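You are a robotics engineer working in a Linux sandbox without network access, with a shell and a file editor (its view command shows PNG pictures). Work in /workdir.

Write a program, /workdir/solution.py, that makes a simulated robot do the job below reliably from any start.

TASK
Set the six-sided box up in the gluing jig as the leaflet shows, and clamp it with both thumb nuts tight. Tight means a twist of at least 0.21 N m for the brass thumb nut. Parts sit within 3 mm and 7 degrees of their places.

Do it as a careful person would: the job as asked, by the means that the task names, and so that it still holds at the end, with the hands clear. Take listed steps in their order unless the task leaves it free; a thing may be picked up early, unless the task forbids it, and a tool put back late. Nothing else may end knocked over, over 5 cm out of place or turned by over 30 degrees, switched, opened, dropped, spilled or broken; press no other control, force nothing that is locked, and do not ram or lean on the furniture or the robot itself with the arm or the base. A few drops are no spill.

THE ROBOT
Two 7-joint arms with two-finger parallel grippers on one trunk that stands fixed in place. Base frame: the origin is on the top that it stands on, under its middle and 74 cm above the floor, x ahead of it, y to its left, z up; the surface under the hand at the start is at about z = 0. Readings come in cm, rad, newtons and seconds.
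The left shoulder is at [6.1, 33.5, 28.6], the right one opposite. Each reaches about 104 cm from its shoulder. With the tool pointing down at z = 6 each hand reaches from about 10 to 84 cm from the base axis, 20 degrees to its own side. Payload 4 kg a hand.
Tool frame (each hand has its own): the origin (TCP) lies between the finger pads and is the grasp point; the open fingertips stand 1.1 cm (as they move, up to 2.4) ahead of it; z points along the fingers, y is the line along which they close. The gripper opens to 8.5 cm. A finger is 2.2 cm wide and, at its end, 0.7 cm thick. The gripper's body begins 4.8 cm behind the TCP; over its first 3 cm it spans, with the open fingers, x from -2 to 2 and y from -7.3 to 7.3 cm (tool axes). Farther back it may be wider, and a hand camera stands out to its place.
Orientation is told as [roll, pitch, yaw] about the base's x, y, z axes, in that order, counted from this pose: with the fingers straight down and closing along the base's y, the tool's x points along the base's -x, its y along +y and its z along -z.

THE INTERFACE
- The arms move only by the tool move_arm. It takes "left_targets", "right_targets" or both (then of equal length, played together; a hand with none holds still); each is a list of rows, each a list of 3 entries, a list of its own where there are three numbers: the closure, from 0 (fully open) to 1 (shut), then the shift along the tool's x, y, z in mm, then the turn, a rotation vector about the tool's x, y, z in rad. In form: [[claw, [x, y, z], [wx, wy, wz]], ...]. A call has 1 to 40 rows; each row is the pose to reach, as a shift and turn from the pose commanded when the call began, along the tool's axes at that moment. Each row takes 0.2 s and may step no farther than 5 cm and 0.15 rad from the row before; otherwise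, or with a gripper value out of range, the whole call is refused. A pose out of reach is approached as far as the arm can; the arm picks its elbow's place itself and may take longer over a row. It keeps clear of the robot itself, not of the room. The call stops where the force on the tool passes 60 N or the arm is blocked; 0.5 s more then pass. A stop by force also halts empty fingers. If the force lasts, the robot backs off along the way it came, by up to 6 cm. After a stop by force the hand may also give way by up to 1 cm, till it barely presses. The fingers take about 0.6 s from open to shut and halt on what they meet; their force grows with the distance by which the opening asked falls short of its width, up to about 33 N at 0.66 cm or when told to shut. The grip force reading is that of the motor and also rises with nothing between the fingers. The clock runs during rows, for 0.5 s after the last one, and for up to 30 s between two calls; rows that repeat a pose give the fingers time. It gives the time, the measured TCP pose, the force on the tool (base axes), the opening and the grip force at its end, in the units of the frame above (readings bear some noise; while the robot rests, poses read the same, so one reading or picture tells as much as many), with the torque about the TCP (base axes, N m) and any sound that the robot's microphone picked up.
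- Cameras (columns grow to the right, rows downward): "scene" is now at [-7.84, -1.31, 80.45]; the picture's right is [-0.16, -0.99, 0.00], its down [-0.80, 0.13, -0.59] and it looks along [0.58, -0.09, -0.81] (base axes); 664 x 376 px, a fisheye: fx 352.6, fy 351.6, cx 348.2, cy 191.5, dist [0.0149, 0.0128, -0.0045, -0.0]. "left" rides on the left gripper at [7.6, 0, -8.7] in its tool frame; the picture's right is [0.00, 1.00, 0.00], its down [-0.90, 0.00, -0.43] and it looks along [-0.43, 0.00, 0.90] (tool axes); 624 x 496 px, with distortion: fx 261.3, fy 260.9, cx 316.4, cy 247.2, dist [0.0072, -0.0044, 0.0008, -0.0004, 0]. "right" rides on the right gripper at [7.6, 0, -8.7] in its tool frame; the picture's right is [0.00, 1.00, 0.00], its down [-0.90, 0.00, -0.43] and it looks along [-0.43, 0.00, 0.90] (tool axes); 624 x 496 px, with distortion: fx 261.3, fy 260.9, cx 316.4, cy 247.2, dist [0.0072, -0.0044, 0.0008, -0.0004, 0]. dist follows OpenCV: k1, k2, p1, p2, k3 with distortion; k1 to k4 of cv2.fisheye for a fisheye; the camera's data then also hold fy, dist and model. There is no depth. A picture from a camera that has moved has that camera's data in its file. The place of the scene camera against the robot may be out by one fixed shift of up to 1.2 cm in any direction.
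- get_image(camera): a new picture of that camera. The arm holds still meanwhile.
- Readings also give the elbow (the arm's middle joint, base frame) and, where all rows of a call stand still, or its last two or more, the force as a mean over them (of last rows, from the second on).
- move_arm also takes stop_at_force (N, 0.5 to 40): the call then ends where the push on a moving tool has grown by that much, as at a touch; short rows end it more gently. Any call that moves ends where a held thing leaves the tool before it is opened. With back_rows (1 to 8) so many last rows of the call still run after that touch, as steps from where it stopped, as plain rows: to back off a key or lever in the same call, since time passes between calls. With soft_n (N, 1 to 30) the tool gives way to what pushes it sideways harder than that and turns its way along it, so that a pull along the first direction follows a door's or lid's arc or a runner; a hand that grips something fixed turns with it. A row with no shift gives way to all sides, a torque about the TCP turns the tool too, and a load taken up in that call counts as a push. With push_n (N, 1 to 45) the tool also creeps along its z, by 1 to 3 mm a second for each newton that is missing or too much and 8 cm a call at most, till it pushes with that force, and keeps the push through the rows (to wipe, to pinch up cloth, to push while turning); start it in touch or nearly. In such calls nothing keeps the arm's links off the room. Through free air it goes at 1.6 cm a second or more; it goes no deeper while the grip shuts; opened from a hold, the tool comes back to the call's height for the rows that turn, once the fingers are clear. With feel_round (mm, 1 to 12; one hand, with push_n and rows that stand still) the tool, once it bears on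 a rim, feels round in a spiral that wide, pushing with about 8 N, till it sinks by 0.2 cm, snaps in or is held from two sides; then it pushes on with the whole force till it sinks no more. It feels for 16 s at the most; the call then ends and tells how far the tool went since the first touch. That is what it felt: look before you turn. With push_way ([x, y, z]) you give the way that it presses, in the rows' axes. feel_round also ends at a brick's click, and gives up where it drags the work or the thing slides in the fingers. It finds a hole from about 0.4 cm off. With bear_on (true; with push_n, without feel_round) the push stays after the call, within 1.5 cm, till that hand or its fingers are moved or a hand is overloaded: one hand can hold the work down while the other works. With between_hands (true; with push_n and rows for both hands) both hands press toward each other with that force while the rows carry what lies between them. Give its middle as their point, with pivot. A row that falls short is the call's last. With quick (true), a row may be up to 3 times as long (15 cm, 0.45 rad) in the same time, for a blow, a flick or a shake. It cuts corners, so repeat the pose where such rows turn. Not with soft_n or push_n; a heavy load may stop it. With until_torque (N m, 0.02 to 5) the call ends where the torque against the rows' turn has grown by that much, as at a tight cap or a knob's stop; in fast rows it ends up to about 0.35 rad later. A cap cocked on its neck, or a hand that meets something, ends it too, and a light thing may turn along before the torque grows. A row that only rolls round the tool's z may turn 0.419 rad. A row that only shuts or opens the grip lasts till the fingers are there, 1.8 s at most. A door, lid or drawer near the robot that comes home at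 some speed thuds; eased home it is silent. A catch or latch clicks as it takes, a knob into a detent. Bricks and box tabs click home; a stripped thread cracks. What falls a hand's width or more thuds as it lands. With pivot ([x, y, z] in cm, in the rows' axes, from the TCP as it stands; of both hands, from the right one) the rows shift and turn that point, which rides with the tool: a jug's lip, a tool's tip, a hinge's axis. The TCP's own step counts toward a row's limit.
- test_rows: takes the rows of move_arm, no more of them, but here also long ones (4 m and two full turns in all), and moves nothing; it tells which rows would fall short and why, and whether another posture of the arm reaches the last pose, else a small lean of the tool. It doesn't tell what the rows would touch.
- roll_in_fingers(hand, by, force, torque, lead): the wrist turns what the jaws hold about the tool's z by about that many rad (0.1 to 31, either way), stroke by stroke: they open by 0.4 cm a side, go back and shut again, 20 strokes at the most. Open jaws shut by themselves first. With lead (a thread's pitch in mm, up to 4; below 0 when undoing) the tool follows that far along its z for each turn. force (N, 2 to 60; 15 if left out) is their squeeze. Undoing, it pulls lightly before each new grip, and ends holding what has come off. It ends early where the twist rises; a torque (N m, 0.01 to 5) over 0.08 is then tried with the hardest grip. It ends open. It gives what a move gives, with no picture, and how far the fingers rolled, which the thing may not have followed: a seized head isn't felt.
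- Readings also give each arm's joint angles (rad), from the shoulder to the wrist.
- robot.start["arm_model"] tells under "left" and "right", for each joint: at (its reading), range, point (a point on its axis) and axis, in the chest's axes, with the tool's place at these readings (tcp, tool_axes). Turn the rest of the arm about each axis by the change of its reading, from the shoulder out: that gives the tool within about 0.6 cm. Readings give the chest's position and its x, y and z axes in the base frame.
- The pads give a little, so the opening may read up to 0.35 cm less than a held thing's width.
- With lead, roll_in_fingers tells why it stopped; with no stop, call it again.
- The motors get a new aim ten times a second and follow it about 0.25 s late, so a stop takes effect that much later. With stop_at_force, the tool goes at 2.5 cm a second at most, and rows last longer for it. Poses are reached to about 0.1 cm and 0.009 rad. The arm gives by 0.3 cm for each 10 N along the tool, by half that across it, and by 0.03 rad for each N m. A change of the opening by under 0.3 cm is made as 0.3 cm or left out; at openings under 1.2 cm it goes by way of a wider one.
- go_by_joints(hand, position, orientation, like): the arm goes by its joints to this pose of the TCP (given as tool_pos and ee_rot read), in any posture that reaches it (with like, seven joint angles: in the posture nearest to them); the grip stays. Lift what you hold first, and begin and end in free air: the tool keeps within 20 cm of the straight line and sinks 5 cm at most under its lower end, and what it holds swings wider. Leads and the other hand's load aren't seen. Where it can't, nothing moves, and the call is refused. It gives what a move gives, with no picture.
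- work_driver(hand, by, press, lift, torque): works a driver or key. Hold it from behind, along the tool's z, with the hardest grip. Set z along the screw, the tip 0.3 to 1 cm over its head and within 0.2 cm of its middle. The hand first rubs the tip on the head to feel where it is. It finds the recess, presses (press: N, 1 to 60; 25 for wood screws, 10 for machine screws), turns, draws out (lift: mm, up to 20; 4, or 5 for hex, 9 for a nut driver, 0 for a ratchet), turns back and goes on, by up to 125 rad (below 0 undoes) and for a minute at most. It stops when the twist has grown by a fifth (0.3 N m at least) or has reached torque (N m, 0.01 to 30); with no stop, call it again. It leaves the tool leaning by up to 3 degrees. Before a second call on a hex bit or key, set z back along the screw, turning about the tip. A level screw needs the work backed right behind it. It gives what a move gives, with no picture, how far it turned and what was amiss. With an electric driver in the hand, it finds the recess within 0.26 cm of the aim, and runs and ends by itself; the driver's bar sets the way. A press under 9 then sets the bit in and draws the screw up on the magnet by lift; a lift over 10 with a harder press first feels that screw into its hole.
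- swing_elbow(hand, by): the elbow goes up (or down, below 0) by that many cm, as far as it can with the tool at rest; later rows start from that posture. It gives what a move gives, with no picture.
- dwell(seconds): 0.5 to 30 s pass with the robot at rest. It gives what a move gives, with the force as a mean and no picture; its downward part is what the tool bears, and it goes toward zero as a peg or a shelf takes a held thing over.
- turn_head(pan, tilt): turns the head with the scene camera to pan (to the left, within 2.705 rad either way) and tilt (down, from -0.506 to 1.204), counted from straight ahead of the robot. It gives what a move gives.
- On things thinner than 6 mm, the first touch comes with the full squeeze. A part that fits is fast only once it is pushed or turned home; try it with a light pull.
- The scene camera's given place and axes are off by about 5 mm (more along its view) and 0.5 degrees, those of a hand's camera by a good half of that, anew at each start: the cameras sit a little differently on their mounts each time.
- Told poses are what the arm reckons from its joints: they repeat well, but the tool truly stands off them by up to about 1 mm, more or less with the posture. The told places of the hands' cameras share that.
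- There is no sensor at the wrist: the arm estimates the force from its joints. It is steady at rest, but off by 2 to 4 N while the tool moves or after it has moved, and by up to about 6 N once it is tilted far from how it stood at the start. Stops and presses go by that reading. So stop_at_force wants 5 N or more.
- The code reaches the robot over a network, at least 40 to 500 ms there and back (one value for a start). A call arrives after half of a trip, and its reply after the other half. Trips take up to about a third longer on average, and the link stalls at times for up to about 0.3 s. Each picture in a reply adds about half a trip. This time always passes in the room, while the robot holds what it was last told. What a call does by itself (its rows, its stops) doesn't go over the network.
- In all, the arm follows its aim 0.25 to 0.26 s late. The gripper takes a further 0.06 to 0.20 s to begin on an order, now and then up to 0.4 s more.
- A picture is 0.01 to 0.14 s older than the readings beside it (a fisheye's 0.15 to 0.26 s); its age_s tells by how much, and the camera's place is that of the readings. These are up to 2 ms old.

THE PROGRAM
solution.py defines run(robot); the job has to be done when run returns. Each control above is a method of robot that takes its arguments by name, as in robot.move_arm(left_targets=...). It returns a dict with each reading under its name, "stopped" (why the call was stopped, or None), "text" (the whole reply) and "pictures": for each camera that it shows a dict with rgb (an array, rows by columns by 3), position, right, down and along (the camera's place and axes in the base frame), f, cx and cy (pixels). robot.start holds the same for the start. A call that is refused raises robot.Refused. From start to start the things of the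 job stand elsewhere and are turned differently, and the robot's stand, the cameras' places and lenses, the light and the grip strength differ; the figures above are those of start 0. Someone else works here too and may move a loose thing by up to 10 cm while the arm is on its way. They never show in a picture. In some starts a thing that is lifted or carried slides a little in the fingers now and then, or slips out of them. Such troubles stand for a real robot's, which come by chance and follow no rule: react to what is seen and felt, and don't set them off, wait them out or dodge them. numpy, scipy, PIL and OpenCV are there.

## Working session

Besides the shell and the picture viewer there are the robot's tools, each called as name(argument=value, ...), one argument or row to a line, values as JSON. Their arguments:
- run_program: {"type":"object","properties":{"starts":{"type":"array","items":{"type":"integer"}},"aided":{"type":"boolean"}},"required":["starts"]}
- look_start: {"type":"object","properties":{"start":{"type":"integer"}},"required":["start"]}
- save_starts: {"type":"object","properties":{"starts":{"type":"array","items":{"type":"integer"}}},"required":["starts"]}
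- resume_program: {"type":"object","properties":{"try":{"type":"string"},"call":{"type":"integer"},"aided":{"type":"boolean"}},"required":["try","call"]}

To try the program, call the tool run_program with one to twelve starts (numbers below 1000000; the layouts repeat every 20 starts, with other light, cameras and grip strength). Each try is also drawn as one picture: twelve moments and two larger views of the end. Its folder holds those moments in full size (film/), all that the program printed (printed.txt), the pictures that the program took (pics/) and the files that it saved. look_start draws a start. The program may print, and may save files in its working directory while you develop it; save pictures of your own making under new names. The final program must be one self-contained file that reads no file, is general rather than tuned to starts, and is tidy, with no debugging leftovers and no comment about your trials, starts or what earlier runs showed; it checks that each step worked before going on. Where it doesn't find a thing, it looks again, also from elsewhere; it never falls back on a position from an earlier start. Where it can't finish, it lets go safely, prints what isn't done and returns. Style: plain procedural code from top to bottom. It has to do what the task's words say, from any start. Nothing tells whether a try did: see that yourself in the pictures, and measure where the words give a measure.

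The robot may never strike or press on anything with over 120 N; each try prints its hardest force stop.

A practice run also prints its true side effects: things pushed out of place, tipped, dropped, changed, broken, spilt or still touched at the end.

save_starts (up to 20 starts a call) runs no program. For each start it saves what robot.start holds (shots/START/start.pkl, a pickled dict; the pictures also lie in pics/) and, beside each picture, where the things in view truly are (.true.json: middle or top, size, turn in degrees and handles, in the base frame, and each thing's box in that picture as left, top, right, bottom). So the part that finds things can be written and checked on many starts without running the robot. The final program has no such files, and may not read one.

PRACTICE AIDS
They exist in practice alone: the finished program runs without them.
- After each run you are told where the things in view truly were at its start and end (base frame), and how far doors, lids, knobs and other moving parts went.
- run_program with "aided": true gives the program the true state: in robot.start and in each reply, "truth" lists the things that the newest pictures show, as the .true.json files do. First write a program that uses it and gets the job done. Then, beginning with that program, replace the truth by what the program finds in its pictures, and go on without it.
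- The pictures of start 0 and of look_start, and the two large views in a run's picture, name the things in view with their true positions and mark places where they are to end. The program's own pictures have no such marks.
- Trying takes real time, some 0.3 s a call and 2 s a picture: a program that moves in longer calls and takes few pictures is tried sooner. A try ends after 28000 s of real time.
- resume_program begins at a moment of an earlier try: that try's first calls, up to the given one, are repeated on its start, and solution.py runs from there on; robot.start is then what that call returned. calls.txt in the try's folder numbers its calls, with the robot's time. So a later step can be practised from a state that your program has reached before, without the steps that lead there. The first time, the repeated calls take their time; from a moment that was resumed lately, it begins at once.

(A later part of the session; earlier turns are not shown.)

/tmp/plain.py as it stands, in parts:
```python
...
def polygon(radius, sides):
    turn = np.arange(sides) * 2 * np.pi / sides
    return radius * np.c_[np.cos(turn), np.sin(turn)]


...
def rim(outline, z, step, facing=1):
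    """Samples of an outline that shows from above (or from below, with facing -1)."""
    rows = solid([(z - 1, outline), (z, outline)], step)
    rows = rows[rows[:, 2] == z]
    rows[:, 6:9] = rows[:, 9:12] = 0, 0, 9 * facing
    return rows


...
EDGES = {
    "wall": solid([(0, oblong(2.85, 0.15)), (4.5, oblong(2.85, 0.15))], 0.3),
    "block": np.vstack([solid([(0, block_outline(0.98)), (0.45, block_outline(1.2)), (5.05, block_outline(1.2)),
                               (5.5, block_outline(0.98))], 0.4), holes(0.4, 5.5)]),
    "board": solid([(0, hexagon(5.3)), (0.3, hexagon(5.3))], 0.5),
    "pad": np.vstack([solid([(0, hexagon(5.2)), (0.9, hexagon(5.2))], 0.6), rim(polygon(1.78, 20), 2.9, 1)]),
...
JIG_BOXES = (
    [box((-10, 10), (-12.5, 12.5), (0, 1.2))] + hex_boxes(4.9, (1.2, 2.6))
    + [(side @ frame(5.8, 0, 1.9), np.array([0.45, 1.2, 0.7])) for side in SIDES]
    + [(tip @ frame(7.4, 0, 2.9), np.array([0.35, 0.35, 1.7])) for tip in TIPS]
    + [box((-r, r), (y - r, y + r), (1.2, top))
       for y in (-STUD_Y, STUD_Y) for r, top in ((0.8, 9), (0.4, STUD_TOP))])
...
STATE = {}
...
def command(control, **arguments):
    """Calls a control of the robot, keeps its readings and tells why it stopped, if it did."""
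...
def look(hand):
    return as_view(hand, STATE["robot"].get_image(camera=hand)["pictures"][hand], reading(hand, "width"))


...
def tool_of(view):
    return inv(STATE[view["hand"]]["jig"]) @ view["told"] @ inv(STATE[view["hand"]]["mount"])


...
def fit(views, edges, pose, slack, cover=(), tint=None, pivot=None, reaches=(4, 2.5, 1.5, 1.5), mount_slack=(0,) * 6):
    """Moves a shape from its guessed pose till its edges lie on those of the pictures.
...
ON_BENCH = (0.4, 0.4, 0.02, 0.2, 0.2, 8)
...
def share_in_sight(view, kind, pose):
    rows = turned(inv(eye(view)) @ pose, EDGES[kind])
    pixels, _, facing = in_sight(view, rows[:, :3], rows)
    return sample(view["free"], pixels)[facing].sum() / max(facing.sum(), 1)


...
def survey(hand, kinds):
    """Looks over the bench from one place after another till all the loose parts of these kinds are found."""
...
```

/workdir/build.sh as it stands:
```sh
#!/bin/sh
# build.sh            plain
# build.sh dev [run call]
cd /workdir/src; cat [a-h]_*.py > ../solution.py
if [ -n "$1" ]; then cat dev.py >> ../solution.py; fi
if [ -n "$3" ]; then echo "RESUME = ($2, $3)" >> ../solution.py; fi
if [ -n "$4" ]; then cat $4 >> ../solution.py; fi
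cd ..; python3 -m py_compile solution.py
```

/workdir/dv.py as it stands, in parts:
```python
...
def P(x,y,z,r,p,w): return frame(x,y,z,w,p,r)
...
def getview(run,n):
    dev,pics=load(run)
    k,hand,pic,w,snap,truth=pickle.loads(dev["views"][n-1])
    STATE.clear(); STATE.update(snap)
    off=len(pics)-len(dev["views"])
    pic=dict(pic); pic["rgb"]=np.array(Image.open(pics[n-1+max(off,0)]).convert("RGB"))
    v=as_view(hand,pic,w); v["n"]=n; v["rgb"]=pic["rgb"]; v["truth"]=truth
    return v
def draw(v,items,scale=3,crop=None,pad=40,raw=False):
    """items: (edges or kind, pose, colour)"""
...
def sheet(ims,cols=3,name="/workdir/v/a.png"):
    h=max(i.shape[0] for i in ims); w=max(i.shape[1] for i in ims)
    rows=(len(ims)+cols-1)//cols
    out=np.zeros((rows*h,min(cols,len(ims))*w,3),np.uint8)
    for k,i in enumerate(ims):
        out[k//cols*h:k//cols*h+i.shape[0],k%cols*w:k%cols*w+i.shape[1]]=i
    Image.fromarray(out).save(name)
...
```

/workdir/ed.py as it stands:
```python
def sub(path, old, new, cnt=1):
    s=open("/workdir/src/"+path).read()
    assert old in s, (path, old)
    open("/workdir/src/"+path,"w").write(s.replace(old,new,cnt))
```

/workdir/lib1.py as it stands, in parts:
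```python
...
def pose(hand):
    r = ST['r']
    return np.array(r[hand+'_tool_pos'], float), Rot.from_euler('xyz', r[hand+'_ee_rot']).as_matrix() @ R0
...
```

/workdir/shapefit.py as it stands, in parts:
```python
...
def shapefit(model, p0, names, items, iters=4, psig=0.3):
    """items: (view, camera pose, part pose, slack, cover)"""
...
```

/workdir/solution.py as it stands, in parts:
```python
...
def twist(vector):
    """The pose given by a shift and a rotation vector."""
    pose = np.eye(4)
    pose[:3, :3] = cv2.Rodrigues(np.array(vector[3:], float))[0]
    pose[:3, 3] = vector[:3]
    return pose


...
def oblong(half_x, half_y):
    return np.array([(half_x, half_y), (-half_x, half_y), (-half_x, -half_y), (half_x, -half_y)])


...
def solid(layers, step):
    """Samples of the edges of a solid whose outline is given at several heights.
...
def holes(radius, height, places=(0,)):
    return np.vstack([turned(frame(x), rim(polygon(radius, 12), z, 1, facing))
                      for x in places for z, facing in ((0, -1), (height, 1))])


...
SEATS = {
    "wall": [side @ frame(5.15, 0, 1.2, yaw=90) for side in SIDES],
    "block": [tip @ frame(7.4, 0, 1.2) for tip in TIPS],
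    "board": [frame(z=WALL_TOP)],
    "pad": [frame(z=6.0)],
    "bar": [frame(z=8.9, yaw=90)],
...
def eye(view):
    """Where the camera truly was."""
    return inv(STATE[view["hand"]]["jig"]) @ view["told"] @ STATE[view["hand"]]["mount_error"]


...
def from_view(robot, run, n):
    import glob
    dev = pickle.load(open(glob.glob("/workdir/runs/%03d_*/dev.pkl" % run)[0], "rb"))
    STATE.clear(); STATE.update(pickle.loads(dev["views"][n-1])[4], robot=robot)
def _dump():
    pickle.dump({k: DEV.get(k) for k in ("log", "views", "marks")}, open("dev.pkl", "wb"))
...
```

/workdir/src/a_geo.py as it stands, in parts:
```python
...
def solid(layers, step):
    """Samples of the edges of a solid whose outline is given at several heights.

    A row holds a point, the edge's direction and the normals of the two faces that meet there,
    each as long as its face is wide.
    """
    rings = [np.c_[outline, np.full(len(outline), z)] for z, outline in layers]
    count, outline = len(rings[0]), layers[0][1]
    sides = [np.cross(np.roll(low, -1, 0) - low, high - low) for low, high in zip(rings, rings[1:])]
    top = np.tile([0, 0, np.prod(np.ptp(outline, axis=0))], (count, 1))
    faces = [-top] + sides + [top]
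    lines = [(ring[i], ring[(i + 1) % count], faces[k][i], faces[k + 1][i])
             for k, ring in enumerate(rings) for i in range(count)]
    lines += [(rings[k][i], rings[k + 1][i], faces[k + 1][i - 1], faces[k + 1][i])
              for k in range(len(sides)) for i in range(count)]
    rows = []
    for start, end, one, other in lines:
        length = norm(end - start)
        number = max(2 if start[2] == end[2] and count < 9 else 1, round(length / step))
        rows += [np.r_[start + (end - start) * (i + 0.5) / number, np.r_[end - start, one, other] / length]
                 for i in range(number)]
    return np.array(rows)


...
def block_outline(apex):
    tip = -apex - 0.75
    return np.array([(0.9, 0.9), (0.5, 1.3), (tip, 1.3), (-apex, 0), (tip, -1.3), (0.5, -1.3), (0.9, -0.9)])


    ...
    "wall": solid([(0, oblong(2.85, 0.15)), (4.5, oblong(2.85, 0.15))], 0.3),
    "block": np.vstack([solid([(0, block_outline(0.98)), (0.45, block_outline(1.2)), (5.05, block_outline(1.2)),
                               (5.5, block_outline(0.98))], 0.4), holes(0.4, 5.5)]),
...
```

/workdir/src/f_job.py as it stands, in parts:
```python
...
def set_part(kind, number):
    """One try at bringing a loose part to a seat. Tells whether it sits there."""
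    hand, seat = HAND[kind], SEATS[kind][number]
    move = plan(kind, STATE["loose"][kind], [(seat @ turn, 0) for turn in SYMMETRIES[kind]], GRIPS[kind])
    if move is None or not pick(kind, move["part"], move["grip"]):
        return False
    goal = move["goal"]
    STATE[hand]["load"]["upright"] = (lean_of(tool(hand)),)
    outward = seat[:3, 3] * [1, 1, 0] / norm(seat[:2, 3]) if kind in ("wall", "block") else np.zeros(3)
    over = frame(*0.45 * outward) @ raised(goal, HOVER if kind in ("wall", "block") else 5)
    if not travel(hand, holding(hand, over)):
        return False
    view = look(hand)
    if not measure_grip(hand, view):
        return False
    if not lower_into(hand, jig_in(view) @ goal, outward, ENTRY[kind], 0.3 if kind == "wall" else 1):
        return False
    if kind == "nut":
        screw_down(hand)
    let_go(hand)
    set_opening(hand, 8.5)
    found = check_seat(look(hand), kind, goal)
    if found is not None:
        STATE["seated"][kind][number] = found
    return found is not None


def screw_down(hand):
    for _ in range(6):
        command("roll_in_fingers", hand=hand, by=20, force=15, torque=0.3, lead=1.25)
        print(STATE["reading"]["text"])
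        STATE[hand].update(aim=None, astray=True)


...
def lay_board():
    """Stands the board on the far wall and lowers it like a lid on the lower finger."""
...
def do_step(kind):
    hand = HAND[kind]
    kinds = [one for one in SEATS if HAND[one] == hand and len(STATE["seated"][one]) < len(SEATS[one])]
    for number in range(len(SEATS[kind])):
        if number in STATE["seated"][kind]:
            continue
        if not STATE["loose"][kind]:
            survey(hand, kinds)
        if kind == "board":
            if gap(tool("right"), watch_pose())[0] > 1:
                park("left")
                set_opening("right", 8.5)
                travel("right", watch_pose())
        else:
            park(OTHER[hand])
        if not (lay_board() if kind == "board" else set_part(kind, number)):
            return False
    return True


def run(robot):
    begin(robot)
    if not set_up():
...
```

```bash
cd /workdir && python3 - <<'EOF'
import sys,re; sys.path.insert(0,"/workdir")
from ed import sub
sub("a_geo.py",'''    tip = -apex - 0.75
    return np.array([(0.9, 0.9), (0.5, 1.3), (tip, 1.3), (-apex, 0), (tip, -1.3), (0.5, -1.3), (0.9, -0.9)])''','''    half = np.array([(0.9, 0.91), (0.48, 1.3), (-apex - 0.35, 1.3), (-apex - 0.7, 1.25)])
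    return np.vstack([half, (-apex, 0), half[::-1] * [1, -1]])''')
sub("a_geo.py","(0.45, block_outline(1.2))","(0.4, block_outline(1.2))")
sub("a_geo.py","count < 9","count < 10")
sub("f_job.py",'''        if not (lay_board() if kind == "board" else set_part(kind, number)):
            return False
''','''        if not (lay_board() if kind == "board" else set_part(kind, number)):
            if STATE[hand]["load"]:
                return False
            survey(hand, kinds)
            if not set_part(kind, number):
                return False
''')
sub("f_job.py",'''    for _ in range(6):
        command("roll_in_fingers", hand=hand, by=20, force=15, torque=0.3, lead=1.25)
        print(STATE["reading"]["text"])
''','''    look(hand)
    for _ in range(2):
        command("roll_in_fingers", hand=hand, by=12, force=15, torque=0.3, lead=1.25)
        print(STATE["reading"]["text"])
        look(hand)
''')
EOF
./build.sh dev 9 371
```

```text
(no output)
```

resume_program(
  try="009_start0",
  call=371,
)

```text
start 0: the program ran to its end; ended at 997 s after 90 calls; force stops 0; side effects: hex nut is still touched; picture: runs/010_start0/film.png
truly, at the start (base frame, cm): small wall board middle [31.0, 13.5, 2.9], turned -90.0 degrees; small wall board middle [34.6, 13.5, 2.9], turned -90.0 degrees; small wall board middle [38.2, 13.5, 2.9], turned -90.0 degrees; small wall board middle [41.8, 13.5, 2.9], turned -90.0 degrees; small wall board middle [45.4, 13.5, 2.9], turned -90.0 degrees; small wall board middle [49.0, 13.5, 2.9], turned -90.0 degrees; red corner block middle [19.4, -4.8, 2.8], turned -33.0 degrees; red corner block middle [37.1, -46.7, 2.8], turned 114.0 degrees; red corner block middle [29.2, -27.5, 2.8], turned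 129.0 degrees; red corner block middle [25.4, -1.6, 2.8], turned -174.0 degrees; red corner block middle [25.5, -44.2, 2.8], turned 141.0 degrees; red corner block middle [23.4, -19.6, 2.8], turned -117.0 degrees; six-sided bottom board middle [33.0, 27.5, 5.9], turned -180.0 degrees; pressing pad middle [49.7, 29.4, 1.5], turned 166.0 degrees; green clamp bar middle [56.5, -42.5, 0.7], turned -54.0 degrees; brass thumb nut middle [40.6, -30.7, 0.9], turned 72.0 degrees
truly, at the end (base frame, cm): small wall board middle [41.4, -3.4, 3.4], turned -60.0 degrees; small wall board middle [32.5, -3.4, 3.4], turned -120.0 degrees; small wall board middle [41.5, -8.5, 3.4], turned -121.0 degrees; red corner block middle [43.9, -6.0, 4.0], turned 0.0 degrees; red corner block middle [33.5, 0.0, 4.0], turned 121.0 degrees; red corner block middle [30.1, -6.0, 4.0], turned -180.0 degrees; red corner block middle [40.4, 0.0, 4.0], turned 60.0 degrees; red corner block middle [33.5, -12.0, 4.0], turned -119.0 degrees; red corner block middle [40.5, -12.0, 4.0], turned -60.0 degrees; six-sided bottom board middle [37.0, -6.0, 5.8], turned 29.0 degrees; pressing pad middle [37.1, -6.1, 7.4], turned 150.0 degrees; green clamp bar middle [37.0, -6.1, 9.6], turned 90.0 degrees; brass thumb nut middle [37.0, -15.8, 11.9], turned 126.0 degrees; brass thumb nut middle [39.7, -22.7, 0.9], turned -175.0 degrees; leaflet middle [62.8, -6.1, 13.3], turned -90.0 degrees; brass spacer middle [31.5, 44.6, 1.9], turned -90.0 degrees
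4.75 -0.00 | -0.0 -0.0 0.1)
[409 874s] spot pic 8 nut 0.77(3.74 -24.77 0.00 | 0.0 0.0 -1.0) 0.69(2.79 -16.82 0.00 | 0.0 0.0 -1.8)
[411 883s] go_by_joints right (-12.64 -46.12 26.09 | 179.9 -5.0 -0.2) [2.6, 1.7, -1.0] 8.51  
[412 883s] spot pic 9 nut 0.72(2.73 -16.88 0.00 | 0.0 -0.0 1.0) 0.70(3.68 -24.82 0.00 | 0.0 -0.0 2.4)
[414 893s] go_by_joints right (-20.77 1.42 24.13 | 179.8 -5.0 30.0) [0.6, 1.5, -0.7] 8.51  
[415 893s] spot pic 10 nut 0.68(2.67 -16.74 -0.00 | 0.0 -0.0 -3.4)
[417 902s] go_by_joints right (18.67 -42.11 22.15 | 179.9 -5.1 -0.1) [2.3, 1.6, -1.5] 8.51  
[418 902s] spot pic 11 nut 0.72(2.83 -16.77 -0.00 | 0.0 0.0 -1.6)
[418 902s] travel FAILED right to (-27.69 -48.12 20.21 | 180.0 -5.0 -0.0)
[420 908s] spot pic 12 bar 0.99(19.58 -36.51 0.00 | -0.0 0.0 125.9)
[420 908s] spot pic 12 nut 0.80(2.74 -16.73 -0.00 | 0.0 0.0 -3.7) 0.73(3.69 -24.70 -0.00 | -0.0 -0.0 1.6)
[420 908s] MARK set_part bar 0
[420 908s] plan bar cost 1.7 part (19.58 -36.51 0.00 | -0.0 0.0 125.9) grip (-1.92 0.00 2.81 | 0.0 -10.0 0.0)
[422 915s] look_again bar pic 13 support 0.54 at (19.64 -36.48 -0.01 | -0.0 0.0 125.8) moved 0.06 0.0
[428 925s] pick bar True width 2.59
[430 936s] go_by_joints right (-0.01 1.96 16.75 | 179.8 10.0 90.0) [1.4, 2.6, -3.1] 2.59  
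[431 936s] measure_grip True pic 14 support 0.71 change in part frame (0.05 -0.01 -0.08 | -0.0 -0.3 -0.0)
[431 936s] jig_in pic 14 support 0.86 at (-0.01 0.01 0.00 | 0.0 0.0 0.0)
[434 944s] lower_into True off (-0.00 -0.01 -0.01 | 0.1 -0.6 0.0) force [2.6, 2.6, 0.7]
[438 949s] check_seat bar True pic 15 support 0.81 at (-0.00 -0.19 8.86 | 0.3 0.2 -90.1) off (0.19 -0.00 -0.04 | 0.3 0.2 -0.1)
[438 949s] MARK do_step nut
[438 949s] MARK set_part nut 0
[438 949s] plan nut cost 0.0 part (3.69 -24.70 -0.00 | -0.0 -0.0 1.6) grip (0.00 0.00 2.73 | 0.0 0.0 -150.0)
[440 958s] look_again nut pic 16 support 0.72 at (3.69 -24.72 -0.00 | -0.0 0.0 6.4) moved 0.02 4.8
[446 968s] pick nut True width 2.96
[448 971s] measure_grip True pic 17 support 0.78 change in part frame (0.09 0.06 0.12 | 0.6 -1.1 -0.0)
[448 971s] jig_in pic 17 support 0.78 at (0.00 -0.03 0.00 | 0.0 0.0 0.0)
[451 978s] move_arm right (0.01 -9.79 13.67 | 179.8 1.1 90.1) [1.3, 2.5, -0.5] 2.96 stopped in row 10 (right hand): the force on the tool changed by as mu 
[461 997s] feel_for_seat False off (0.08 0.05 0.81 | 0.0 -0.4 0.1) force [2.7, 4.3, -3.5]
[461 997s] lower_into False off (0.08 0.05 0.81 | 0.0 -0.4 0.1) force [2.7, 4.3, -3.5]
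Not done: nut
[461 997s] cpu 25
```

```bash
cd /workdir; grep -v "go_by_joints\|^left_\|^chest\|^head" runs/010*/printed.txt | cut -c1-250
```

```text
[371 791s] MARK do_step wall
[371 791s] MARK do_step block
[371 791s] MARK do_step board
[371 791s] MARK do_step pad
[372 796s] MARK set_part pad 0
[372 796s] plan pad cost 0.0 part (12.66 35.48 -0.03 | -0.2 -0.1 16.0) grip (0.00 0.00 3.52 | 0.0 0.0 150.0)
[375 804s] look_again pad pic 1 support 0.81 at (12.57 35.50 -0.05 | -0.2 -0.2 16.1) moved 0.10 0.1
[381 815s] pick pad False width 4.96
[384 820s] spot pic 2 pad 0.81(5.83 35.56 -0.02 | -0.2 0.0 14.5)
[384 820s] MARK set_part pad 0
[384 820s] plan pad cost 0.0 part (5.83 35.56 -0.02 | -0.2 0.0 14.5) grip (0.00 0.00 3.52 | 0.0 0.0 180.0)
[386 825s] look_again pad pic 3 support 0.94 at (5.78 35.63 -0.06 | -0.2 -0.1 14.7) moved 0.10 0.2
[392 835s] pick pad True width 3.55
[394 841s] measure_grip True pic 4 support 0.82 change in part frame (0.03 0.05 0.08 | -0.0 0.0 -0.4)
[394 841s] jig_in pic 4 support 0.87 at (0.01 0.03 0.00 | 0.0 0.0 0.0)
[397 848s] lower_into True off (0.08 -0.03 -0.08 | -0.1 0.1 -0.2) force [1.5, -0.4, 1.6]
[401 852s] check_seat pad True pic 5 support 0.96 at (0.02 -0.05 5.86 | 0.2 0.1 -0.2) off (0.02 -0.05 -0.14 | 0.2 0.1 -0.2)
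[401 852s] MARK do_step bar
[402 858s] MARK set_part bar 0
[402 858s] plan bar cost 1.7 part (19.58 -36.50 -0.00 | -0.0 0.0 125.9) grip (-1.92 0.00 2.81 | 0.0 -10.0 0.0)
[404 864s] look_again bar pic 6 support 0.33 at (19.74 -36.57 0.00 | -0.0 -0.1 125.8) moved 0.17 0.2
[404 864s] pick bar False width 8.51
[407 870s] spot pic 7 nut 0.81(2.77 -16.76 0.00 | 0.0 -0.0 -2.0) 0.75(3.70 -24.75 -0.00 | -0.0 -0.0 0.1)
[409 874s] spot pic 8 nut 0.77(3.74 -24.77 0.00 | 0.0 0.0 -1.0) 0.69(2.79 -16.82 0.00 | 0.0 0.0 -1.8)
[412 883s] spot pic 9 nut 0.72(2.73 -16.88 0.00 | 0.0 -0.0 1.0) 0.70(3.68 -24.82 0.00 | 0.0 -0.0 2.4)
[415 893s] spot pic 10 nut 0.68(2.67 -16.74 -0.00 | 0.0 -0.0 -3.4)
[418 902s] spot pic 11 nut 0.72(2.83 -16.77 -0.00 | 0.0 0.0 -1.6)
[418 902s] travel FAILED right to (-27.69 -48.12 20.21 | 180.0 -5.0 -0.0)
[420 908s] spot pic 12 bar 0.99(19.58 -36.51 0.00 | -0.0 0.0 125.9)
[420 908s] spot pic 12 nut 0.80(2.74 -16.73 -0.00 | 0.0 0.0 -3.7) 0.73(3.69 -24.70 -0.00 | -0.0 -0.0 1.6)
[420 908s] MARK set_part bar 0
[420 908s] plan bar cost 1.7 part (19.58 -36.51 0.00 | -0.0 0.0 125.9) grip (-1.92 0.00 2.81 | 0.0 -10.0 0.0)
[422 915s] look_again bar pic 13 support 0.54 at (19.64 -36.48 -0.01 | -0.0 0.0 125.8) moved 0.06 0.0
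[428 925s] pick bar True width 2.59
[431 936s] measure_grip True pic 14 support 0.71 change in part frame (0.05 -0.01 -0.08 | -0.0 -0.3 -0.0)
[431 936s] jig_in pic 14 support 0.86 at (-0.01 0.01 0.00 | 0.0 0.0 0.0)
[434 944s] lower_into True off (-0.00 -0.01 -0.01 | 0.1 -0.6 0.0) force [2.6, 2.6, 0.7]
[438 949s] check_seat bar True pic 15 support 0.81 at (-0.00 -0.19 8.86 | 0.3 0.2 -90.1) off (0.19 -0.00 -0.04 | 0.3 0.2 -0.1)
[438 949s] MARK do_step nut
[438 949s] MARK set_part nut 0
[438 949s] plan nut cost 0.0 part (3.69 -24.70 -0.00 | -0.0 -0.0 1.6) grip (0.00 0.00 2.73 | 0.0 0.0 -150.0)
[440 958s] look_again nut pic 16 support 0.72 at (3.69 -24.72 -0.00 | -0.0 0.0 6.4) moved 0.02 4.8
[446 968s] pick nut True width 2.96
[448 971s] measure_grip True pic 17 support 0.78 change in part frame (0.09 0.06 0.12 | 0.6 -1.1 -0.0)
[448 971s] jig_in pic 17 support 0.78 at (0.00 -0.03 0.00 | 0.0 0.0 0.0)
[451 978s] move_arm right (0.01 -9.79 13.67 | 179.8 1.1 90.1) [1.3, 2.5, -0.5] 2.96 stopped in row 10 (right hand): the force on the tool changed by as mu 
[461 997s] feel_for_seat False off (0.08 0.05 0.81 | 0.0 -0.4 0.1) force [2.7, 4.3, -3.5]
[461 997s] lower_into False off (0.08 0.05 0.81 | 0.0 -0.4 0.1) force [2.7, 4.3, -3.5]
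Not done: nut
[461 997s] cpu 25
```

```bash
cd /workdir && head -3 runs/010*/calls.txt; tail -14 runs/010*/calls.txt; cat > x.py <<'EOF'
from dv import *
ims=[]
for n in (6,13):
    v=getview(10,n); p=P(19.6,-36.5,0,0,0,125.9); ims.append(draw(v,[("bar",p,G)],2,crop=(200,0,430,400)))
    print(fit([v],EDGES["bar"],p,ON_BENCH,[],None)[1], v["image"][100:300:25,316], STATE["right"]["bench_colour"])
v=getview(10,14); ims.append(draw(v,[("bar",tool_of(v)@STATE["right"]["load"]["grip"],G)],2,crop=(200,0,430,400)))
v=getview(10,16); ims.append(draw(v,[("nut",P(3.69,-24.72,0,0,0,0),G)],5,crop=(270,170,360,300)))
v=getview(10,17); ims.append(draw(v,[("nut",tool_of(v)@STATE["right"]["load"]["grip"],G)],5,crop=(270,190,360,350)))
sheet(ims,5)
EOF
python3 x.py
```

```text
1 7.7 s go_by_joints
2 15.2 s go_by_joints
3 19.3 s move_arm
448 971.5 s get_image
449 973.6 s move_arm
450 975.1 s move_arm
451 977.8 s move_arm
452 979.0 s move_arm
453 980.5 s move_arm
454 982.2 s move_arm
455 984.0 s move_arm
456 986.1 s move_arm
457 988.4 s move_arm
458 990.8 s move_arm
459 993.5 s move_arm
460 996.3 s move_arm
461 997.4 s move_arm
0.7407407407407407 [[ 45.1   51.12  48.82]
 [ 66.66  74.3   72.16]
 [ 76.44  84.77  83.43]
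 [ 93.79 101.5  100.32]
 [106.17 112.65 113.36]
 [108.75 117.75 115.79]
 [103.65 113.15 112.06]
 [100.28 108.85 107.57]] [120.64 127.4  134.  ]
0.8240740740740741 [[36.15 39.09 36.62]
 [53.55 59.94 58.06]
 [62.22 69.05 67.25]
 [77.41 84.57 83.66]
 [87.52 93.92 93.58]
 [88.87 96.03 95.23]
 [87.61 94.69 93.75]
 [84.1  92.38 90.52]] [120.64 127.4  134.  ]
```

View /workdir/v/a.png

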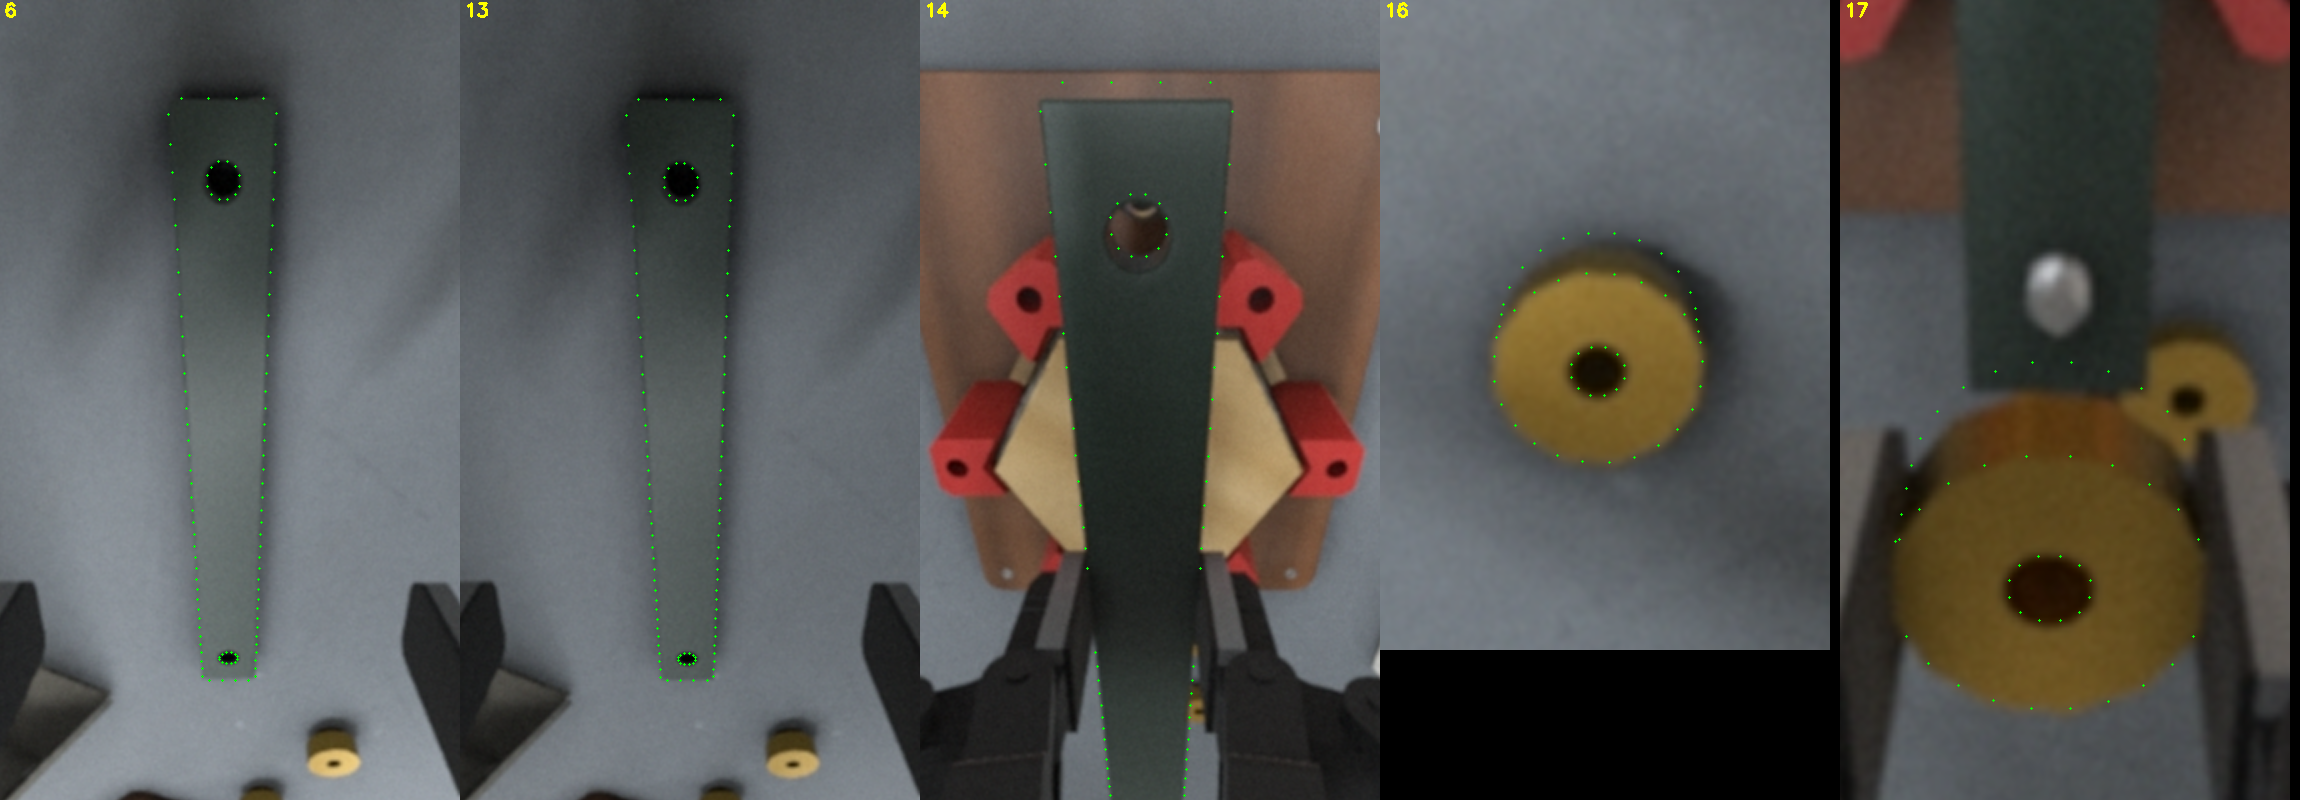

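```bash
cd /workdir && cat > x.py <<'EOF'
from shapefit import *
items=[]
for n in (6,12,13):
    v=getview(10,n); items.append((v,eye(v),P(19.6,-36.5,0,0,0,125.9),(.3,.3,.05,.2,.2,2),[]))
v=getview(10,14); items.append((v,eye(v),tool_of(v)@STATE["right"]["load"]["grip"],(.3,.1,.1,.3,1,.3),[]))
v=getview(10,15); items.append((v,eye(v),SEATS["bar"][0],(.2,.1,.05,.5,.5,1),[]))
names="L W H hy hr".split()
def model(p):
    L,W,H,hy,hr=p
    return np.vstack([solid([(0,oblong(L,W)),(H,oblong(L,W))],0.413),holes(hr,H,(-hy,hy))])
for p0 in ([11.5,1.3,1.3,9.8,.45],[11.25,1.3,1.3,9.8,.5]):
    p,d=shapefit(model,p0,names,items); print(d)
ims=[draw(v,[(model(p),pose@twist(dd),G)],2,pad=10) for (v,c,pose,*_),dd in zip(items[2:],d[2:])] if 0 else []
for n,k in ((13,2),(14,3),(15,4)):
    v=getview(10,n); ims.append(draw(v,[(model(p),items[k][2]@twist(d[k]),G)],2,pad=10))
v=getview(10,13); ims.append(draw(v,[],12,crop=(340,345,395,400)))
v=getview(10,15); ims.append(draw(v,[],1,crop="all"))
sheet(ims,5)
EOF
python3 x.py
cat > exp1.py <<'EOF'
def run(robot):
    from_view(robot, 10, 17)
    STATE["reading"] = robot.start
    h = "right"
    look("left")
    for k in range(4):
        command("roll_in_fingers", hand=h, by=12, force=15, torque=0.3, lead=1.25)
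        print(STATE["reading"]["text"])
        look(h)
    _dump()
EOF
./build.sh dev; cat exp1.py >> solution.py
```

```text
0 rms 0.23 {'L': 11.486, 'W': 1.293, 'H': 1.265, 'hy': 9.835, 'hr': 0.425}
1 rms 0.22 {'L': 11.495, 'W': 1.299, 'H': 1.244, 'hy': 9.85, 'hr': 0.422}
2 rms 0.22 {'L': 11.501, 'W': 1.302, 'H': 1.238, 'hy': 9.855, 'hr': 0.426}
3 rms 0.22 {'L': 11.498, 'W': 1.302, 'H': 1.238, 'hy': 9.853, 'hr': 0.427}
[[ 0.01 -0.08 -0.01 -0.    0.   -0.  ]
 [-0.02  0.02  0.   -0.   -0.   -0.  ]
 [ 0.01 -0.05  0.01 -0.    0.   -0.  ]
 [ 0.08 -0.01 -0.04  0.   -0.   -0.  ]
 [-0.09  0.01  0.   -0.    0.   -0.  ]]
0 rms 0.23 {'L': 11.302, 'W': 1.285, 'H': 1.325, 'hy': 9.78, 'hr': 0.462}
1 rms 0.21 {'L': 11.349, 'W': 1.292, 'H': 1.321, 'hy': 9.774, 'hr': 0.47}
2 rms 0.21 {'L': 11.402, 'W': 1.297, 'H': 1.279, 'hy': 9.791, 'hr': 0.484}
3 rms 0.22 {'L': 11.429, 'W': 1.298, 'H': 1.265, 'hy': 9.792, 'hr': 0.49}
[[ 0.04 -0.08 -0.   -0.    0.   -0.  ]
 [ 0.05  0.02  0.   -0.    0.   -0.  ]
 [ 0.05 -0.05  0.01 -0.    0.   -0.  ]
 [ 0.15 -0.01 -0.03  0.   -0.   -0.  ]
 [-0.11  0.01 -0.   -0.    0.01 -0.  ]]
```

View /workdir/v/a.png

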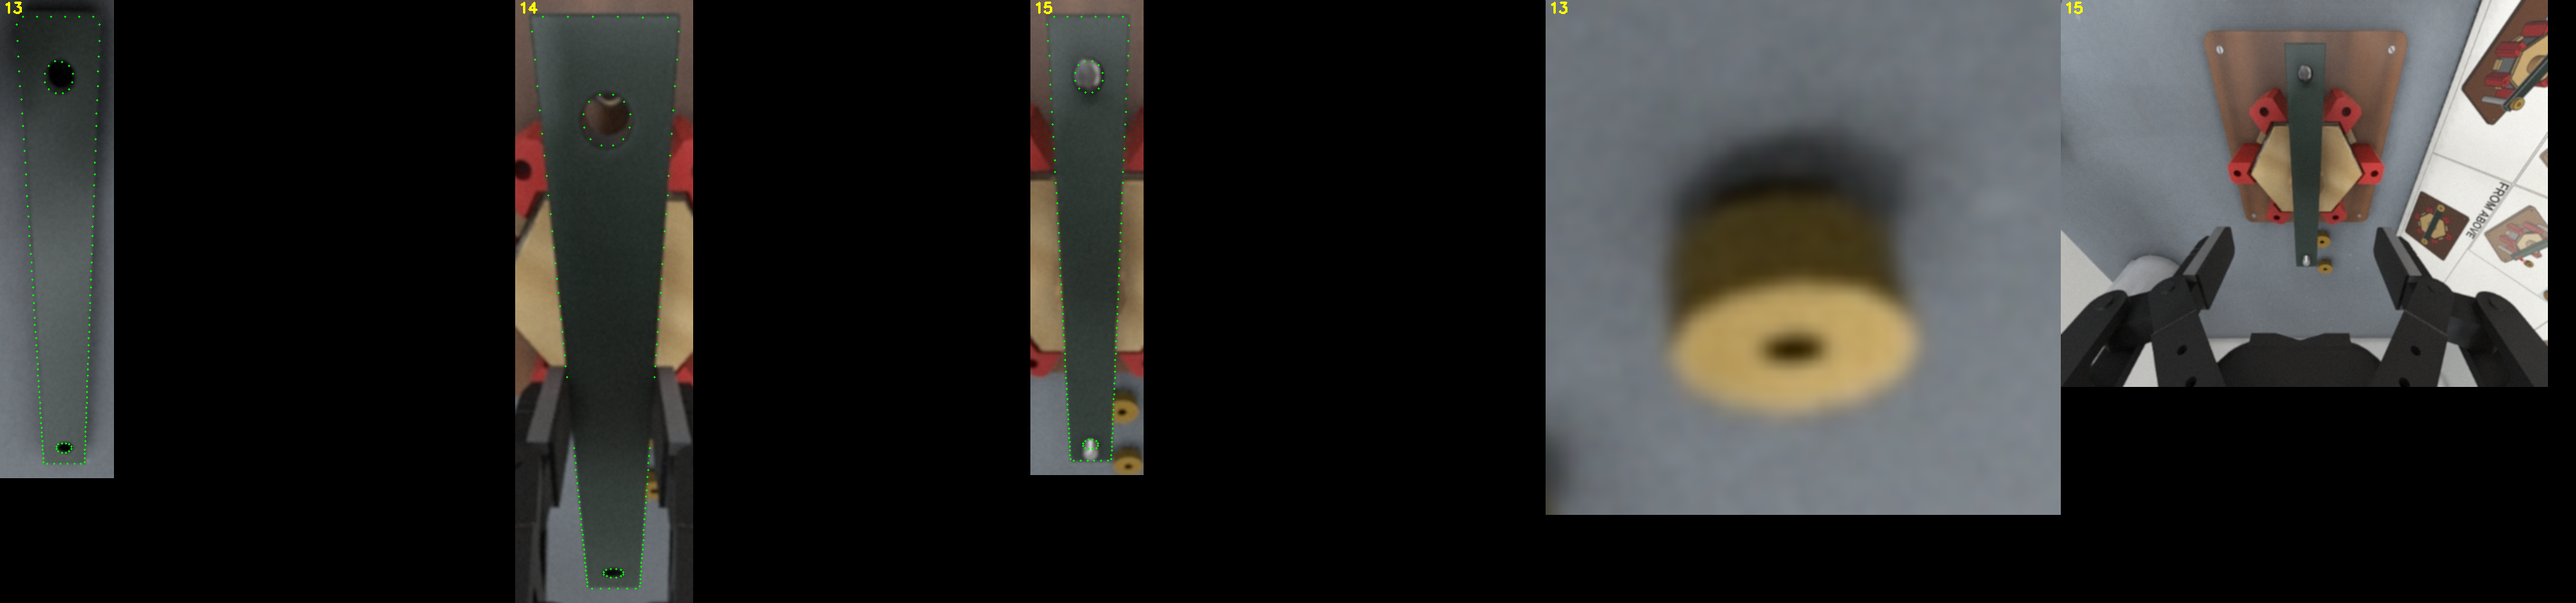

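resume_program(
  try="010_start0",
  call=451,
  aided=true,
)

```text
start 0: the program ran to its end; ended at 1164 s after 9 calls; force stops 0; side effects: none; picture: runs/011_start0/film.png
truly, at the start (base frame, cm): small wall board middle [31.0, 13.5, 2.9], turned -90.0 degrees; small wall board middle [34.6, 13.5, 2.9], turned -90.0 degrees; small wall board middle [38.2, 13.5, 2.9], turned -90.0 degrees; small wall board middle [41.8, 13.5, 2.9], turned -90.0 degrees; small wall board middle [45.4, 13.5, 2.9], turned -90.0 degrees; small wall board middle [49.0, 13.5, 2.9], turned -90.0 degrees; red corner block middle [19.4, -4.8, 2.8], turned -33.0 degrees; red corner block middle [37.1, -46.7, 2.8], turned 114.0 degrees; red corner block middle [29.2, -27.5, 2.8], turned 129.0 degrees; red corner block middle [25.4, -1.6, 2.8], turned -174.0 degrees; red corner block middle [25.5, -44.2, 2.8], turned 141.0 degrees; red corner block middle [23.4, -19.6, 2.8], turned -117.0 degrees; six-sided bottom board middle [33.0, 27.5, 5.9], turned -180.0 degrees; pressing pad middle [49.7, 29.4, 1.5], turned 166.0 degrees; green clamp bar middle [56.5, -42.5, 0.7], turned -54.0 degrees; brass thumb nut middle [40.6, -30.7, 0.9], turned 72.0 degrees
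truly, at the end (base frame, cm): small wall board middle [41.4, -3.4, 3.4], turned -60.0 degrees; small wall board middle [37.0, -0.8, 3.4], turned -180.0 degrees; small wall board middle [32.5, -3.4, 3.4], turned -120.0 degrees; small wall board middle [37.0, -11.2, 3.4], turned 0.0 degrees; small wall board middle [41.5, -8.5, 3.4], turned -121.0 degrees; red corner block middle [43.9, -6.0, 4.0], turned 0.0 degrees; red corner block middle [33.5, 0.0, 4.0], turned 121.0 degrees; red corner block middle [30.1, -6.0, 4.0], turned -180.0 degrees; red corner block middle [40.4, 0.0, 4.0], turned 60.0 degrees; red corner block middle [33.5, -12.0, 4.0], turned -119.0 degrees; red corner block middle [40.5, -12.0, 4.0], turned -60.0 degrees; six-sided bottom board middle [37.0, -6.0, 5.8], turned 29.0 degrees; pressing pad middle [37.1, -6.1, 7.4], turned 150.0 degrees; green clamp bar middle [37.0, -6.1, 9.6], turned 90.0 degrees; brass thumb nut middle [37.0, -15.8, 11.1], turned 123.0 degrees; brass thumb nut middle [39.7, -22.7, 0.9], turned -175.0 degrees
-0.6, 3.9, -0.7]
right_mean force: [-0.51, 3.93, -0.7]
right_ft_torque: [-0.58, -0.18, -0.02]
right_width: 4.19
right_finger_force: 0.1
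right_joint angles: [0.916, 0.396, 0.504, 2.063, -0.225, 0.756, -0.702]
right_elbow: [16.61, -20.3, 67.28]
chest position: [-0.02, -0.02, 28.59]
chest axes: [[1.0, 0.0, 0.0], [0.0, 1.0, 0.0], [0.0, 0.0, 1.0]]
head pan, tilt: [-0.159, 0.937]
fingers rolled: 12.008
strokes: 6
[6 1138s] roll_in_fingers right (0.11 -9.77 12.90 | -178.4 -0.6 -172.2) [2.5, 4.1, -1.7] 4.19  ['fingers rolled: 12.008', 'strokes: 5']
time: 1138.1
left_tool_pos: [32.01, 35.99, 33.01]
left_ee_rot: [-0.003, 0.003, -3.138]
left_force: [1.8, 0.4, 0.2]
left_mean force: [1.78, 0.49, 0.09]
left_ft_torque: [-0.03, 0.35, -0.12]
left_width: 8.51
left_finger_force: 0.1
left_joint angles: [0.126, -0.12, 0.211, 1.894, 0.03, 1.361, 0.073]
left_elbow: [1.19, 34.2, 70.41]
right_tool_pos: [37.14, -15.78, 12.87]
right_ee_rot: [-0.028, 0.01, 0.134]
right_force: [2.5, 4.1, -1.7]
right_mean force: [1.95, 3.85, -2.0]
right_ft_torque: [-0.73, 0.28, 0.02]
right_width: 4.19
right_finger_force: 0.0
right_joint angles: [1.267, 0.552, 1.054, 2.073, -0.593, 0.883, -2.878]
right_elbow: [13.58, -11.8, 64.1]
chest position: [-0.02, -0.02, 28.59]
chest axes: [[1.0, 0.0, 0.0], [0.0, 1.0, 0.0], [0.0, 0.0, 1.0]]
head pan, tilt: [-0.159, 0.937]
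fingers rolled: 12.008
strokes: 5
[8 1163s] roll_in_fingers right (-0.02 -9.74 12.88 | 179.0 -0.7 -33.9) [0.8, 3.5, -1.7] 4.19 the twist at the wrist rose to the torque asked for ['fingers rolled: 1.449', 'strokes: 3', 'stopped: the twist at the wrist rose to the torque asked for']
time: 1163.3
left_tool_pos: [32.01, 35.99, 33.01]
left_ee_rot: [-0.003, 0.003, -3.138]
left_force: [1.8, 0.4, 0.2]
left_mean force: [1.84, 0.5, 0.15]
left_ft_torque: [-0.05, 0.35, -0.12]
left_width: 8.51
left_finger_force: 0.0
left_joint angles: [0.126, -0.12, 0.209, 1.894, 0.03, 1.361, 0.073]
left_elbow: [1.19, 34.2, 70.41]
right_tool_pos: [37.01, -15.75, 12.85]
right_ee_rot: [0.018, 0.012, 2.548]
right_force: [0.8, 3.5, -1.7]
right_mean force: [0.7, 3.44, -1.71]
right_ft_torque: [-0.55, 0.08, -0.11]
right_width: 4.19
right_finger_force: 0.1
right_joint angles: [0.967, 0.41, 0.586, 2.077, -0.3, 0.749, -0.787]
right_elbow: [16.29, -19.32, 67.0]
chest position: [-0.02, -0.02, 28.59]
chest axes: [[1.0, 0.0, 0.0], [0.0, 1.0, 0.0], [0.0, 0.0, 1.0]]
head pan, tilt: [-0.159, 0.937]
fingers rolled: 1.449
strokes: 3
stopped: the twist at the wrist rose to the torque asked for
```

```bash
cd /workdir; grep -v "go_by_joints\|^left_\|^chest\|^head\|^truth" runs/011*/printed.txt | cut -c1-400
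```

```text
[2 1028s] roll_in_fingers right (0.01 -9.73 13.40 | 178.9 -1.4 -57.0) [0.8, 2.2, -0.4] 4.48  ['fingers rolled: 12.008', 'strokes: 5']
time: 1027.7
right_tool_pos: [37.04, -15.74, 13.37]
right_ee_rot: [0.019, 0.025, 2.145]
right_force: [0.8, 2.2, -0.4]
right_mean force: [0.8, 2.25, -0.49]
right_ft_torque: [-0.4, 0.07, -0.03]
right_width: 4.48
right_finger_force: 0.0
right_joint angles: [1.012, 0.412, 0.642, 2.065, -0.311, 0.78, -1.18]
right_elbow: [15.7, -18.79, 67.0]
fingers rolled: 12.008
strokes: 5
[4 1088s] roll_in_fingers right (0.02 -9.72 13.18 | 178.1 -0.9 -24.2) [-0.6, 3.9, -0.7] 4.19  ['fingers rolled: 12.008', 'strokes: 6']
time: 1087.9
right_tool_pos: [37.05, -15.73, 13.15]
right_ee_rot: [0.033, 0.016, 2.717]
right_force: [-0.6, 3.9, -0.7]
right_mean force: [-0.51, 3.93, -0.7]
right_ft_torque: [-0.58, -0.18, -0.02]
right_width: 4.19
right_finger_force: 0.1
right_joint angles: [0.916, 0.396, 0.504, 2.063, -0.225, 0.756, -0.702]
right_elbow: [16.61, -20.3, 67.28]
fingers rolled: 12.008
strokes: 6
[6 1138s] roll_in_fingers right (0.11 -9.77 12.90 | -178.4 -0.6 -172.2) [2.5, 4.1, -1.7] 4.19  ['fingers rolled: 12.008', 'strokes: 5']
time: 1138.1
right_tool_pos: [37.14, -15.78, 12.87]
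right_ee_rot: [-0.028, 0.01, 0.134]
right_force: [2.5, 4.1, -1.7]
right_mean force: [1.95, 3.85, -2.0]
right_ft_torque: [-0.73, 0.28, 0.02]
right_width: 4.19
right_finger_force: 0.0
right_joint angles: [1.267, 0.552, 1.054, 2.073, -0.593, 0.883, -2.878]
right_elbow: [13.58, -11.8, 64.1]
fingers rolled: 12.008
strokes: 5
[8 1163s] roll_in_fingers right (-0.02 -9.74 12.88 | 179.0 -0.7 -33.9) [0.8, 3.5, -1.7] 4.19 the twist at the wrist rose to the torque asked for ['fingers rolled: 1.449', 'strokes: 3', 'stopped: the twist at the wrist rose to the torque asked for']
time: 1163.3
right_tool_pos: [37.01, -15.75, 12.85]
right_ee_rot: [0.018, 0.012, 2.548]
right_force: [0.8, 3.5, -1.7]
right_mean force: [0.7, 3.44, -1.71]
right_ft_torque: [-0.55, 0.08, -0.11]
right_width: 4.19
right_finger_force: 0.1
right_joint angles: [0.967, 0.41, 0.586, 2.077, -0.3, 0.749, -0.787]
right_elbow: [16.29, -19.32, 67.0]
fingers rolled: 1.449
strokes: 3
stopped: the twist at the wrist rose to the torque asked for
```

```bash
cd /workdir && cat t2.py | head -40 && cat > x.py <<'EOF'
from shapefit import *
items=[]
for n in (7,8,12,13,16):
    v=getview(10,n)
    for p in (P(3.69,-24.72,0,0,0,0),P(2.75,-16.76,0,0,0,0)):
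        if share_in_sight(v,"nut",p)>.9: items.append((v,eye(v),p,(.3,.3,.05,.2,.2,.1),JIG_BOXES))
v=getview(10,17); items.append((v,eye(v),tool_of(v)@STATE["right"]["load"]["grip"],(.1,.1,.1,.3,.3,.1),[]))
names="r rb zb h hr".split()
def model(p):
    r,rb,zb,h,hr=p
    return np.vstack([solid([(zb,polygon(rb,24)),(h,polygon(r,24))],0.413),rim(polygon(hr,12),h,1)])
for p0 in ([1.485,1.485,.5,1.7,.4],[1.485,1.3,0,1.7,.4]):
    p,d=shapefit(model,p0,names,items)
ims=[]
for n in (2,5):
    v=getview(11,n); ims.append(draw(v,[],3,crop=(210,220,420,400)))
v=getview(11,1); ims.append(draw(v,[("nut",SEATS["nut"][0],G)],8,raw=True,pad=25))
sheet(ims,3)
EOF
python3 x.py
```

```text
import pickle,time,types,sys,json,glob
from solution import *
np.set_printoptions(precision=2,suppress=True,linewidth=150)
def p6(T):
    e = Rotation.from_matrix(T[:3, :3]).as_euler("xyz", degrees=True)
    return "(%.1f %.1f %.0f)" % (*T[:2, 3], e[2])
NAME={'small wall board':'wall','red corner block':'block','six-sided bottom board':'board','pressing pad':'pad','green clamp bar':'bar','brass thumb nut':'nut'}
def truth(s):
    seen={}
    for f in glob.glob(f'shots/{s}/pics/*.true.json'):
        for t in json.load(open(f))['things']: seen[(t['name'],tuple(t['centre']))]=t
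    b=[t for t in seen.values() if t['name'].startswith('six')][0]['centre']; J=frame(b[0]+4,b[1]-33.5)
    L={k:[] for k in SEATS}
    for t in seen.values():
        k=NAME.get(t['name'])
        if not k: continue
        T=inv(J)@frame(*t['centre'][:2],yaw=t['yaw'])
        L[k].append(T@{'wall':frame(z=.6),'block':frame(.52),'pad':frame(yaw=30),'board':frame(z=5.9,yaw=90,roll=90)@frame(z=-.15)}.get(k,frame()))
    return J,L
if __name__=='__main__':
  for s in map(int,sys.argv[1:]):
    d=pickle.load(open(f'shots/{s}/start.pkl','rb')); begin(types.SimpleNamespace(start=d))
    J,L=truth(s)
    for h in ('left','right'):
        v=as_view(h,d['pictures'][h],8.5); STATE[h]['bench_colour']=bench_colour(v)
        core = np.vstack([(0, 0, 2.6), np.c_[hexagon(3.5), np.full(6, 2.6)]]); t=time.time()
        c=candidates(v,JIG_EDGES,'wood',core,[(frame(), range(-90, 90, 3), ((10, 70), (-40, 40)))])
        if c:
            jig,sup,_=fit([v],JIG_EDGES,c[0][1],(0.5, 0.5, 0.4, 0.4, 0.4, 3)); print(s,h,STATE[h]['bench_colour'],'jig',p6(inv(J)@jig),round(c[0][0],2),round(sup,2),round(time.time()-t,1))
        STATE[h]['jig']=J
        for k in SEATS:
            if HAND[k]!=h: continue
            t=time.time(); o=spot(v,k,STANDS[k]); txt=''
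            for sup,p in o:
                e=min([(gap(p,q@sy)[0]+gap(p,q@sy)[1]/30,q@sy) for q in L[k] for sy in SYMMETRIES[k]] or [(99,p)],key=lambda a:a[0])
                txt+=' %.2f'%sup+('' if e[0]<1.2 else '!'+p6(p))
            print('    ',k,len(o),txt,'t=%.1f'%(time.time()-t))
0 rms 0.20 {'r': 1.485, 'rb': 1.425, 'zb': 0.516, 'h': 1.715, 'hr': 0.385}
1 rms 0.20 {'r': 1.484, 'rb': 1.385, 'zb': 0.464, 'h': 1.72, 'hr': 0.385}
2 rms 0.20 {'r': 1.484, 'rb': 1.397, 'zb': 0.479, 'h': 1.717, 'hr': 0.384}
3 rms 0.19 {'r': 1.484, 'rb': 1.408, 'zb': 0.495, 'h': 1.714, 'hr': 0.385}
0 rms 0.21 {'r': 1.485, 'rb': 1.282, 'zb': 0.118, 'h': 1.714, 'hr': 0.385}
1 rms 0.22 {'r': 1.485, 'rb': 1.242, 'zb': 0.096, 'h': 1.716, 'hr': 0.385}
2 rms 0.19 {'r': 1.486, 'rb': 1.195, 'zb': -0.001, 'h': 1.711, 'hr': 0.385}
3 rms 0.19 {'r': 1.487, 'rb': 1.168, 'zb': -0.042, 'h': 1.711, 'hr': 0.385}
```

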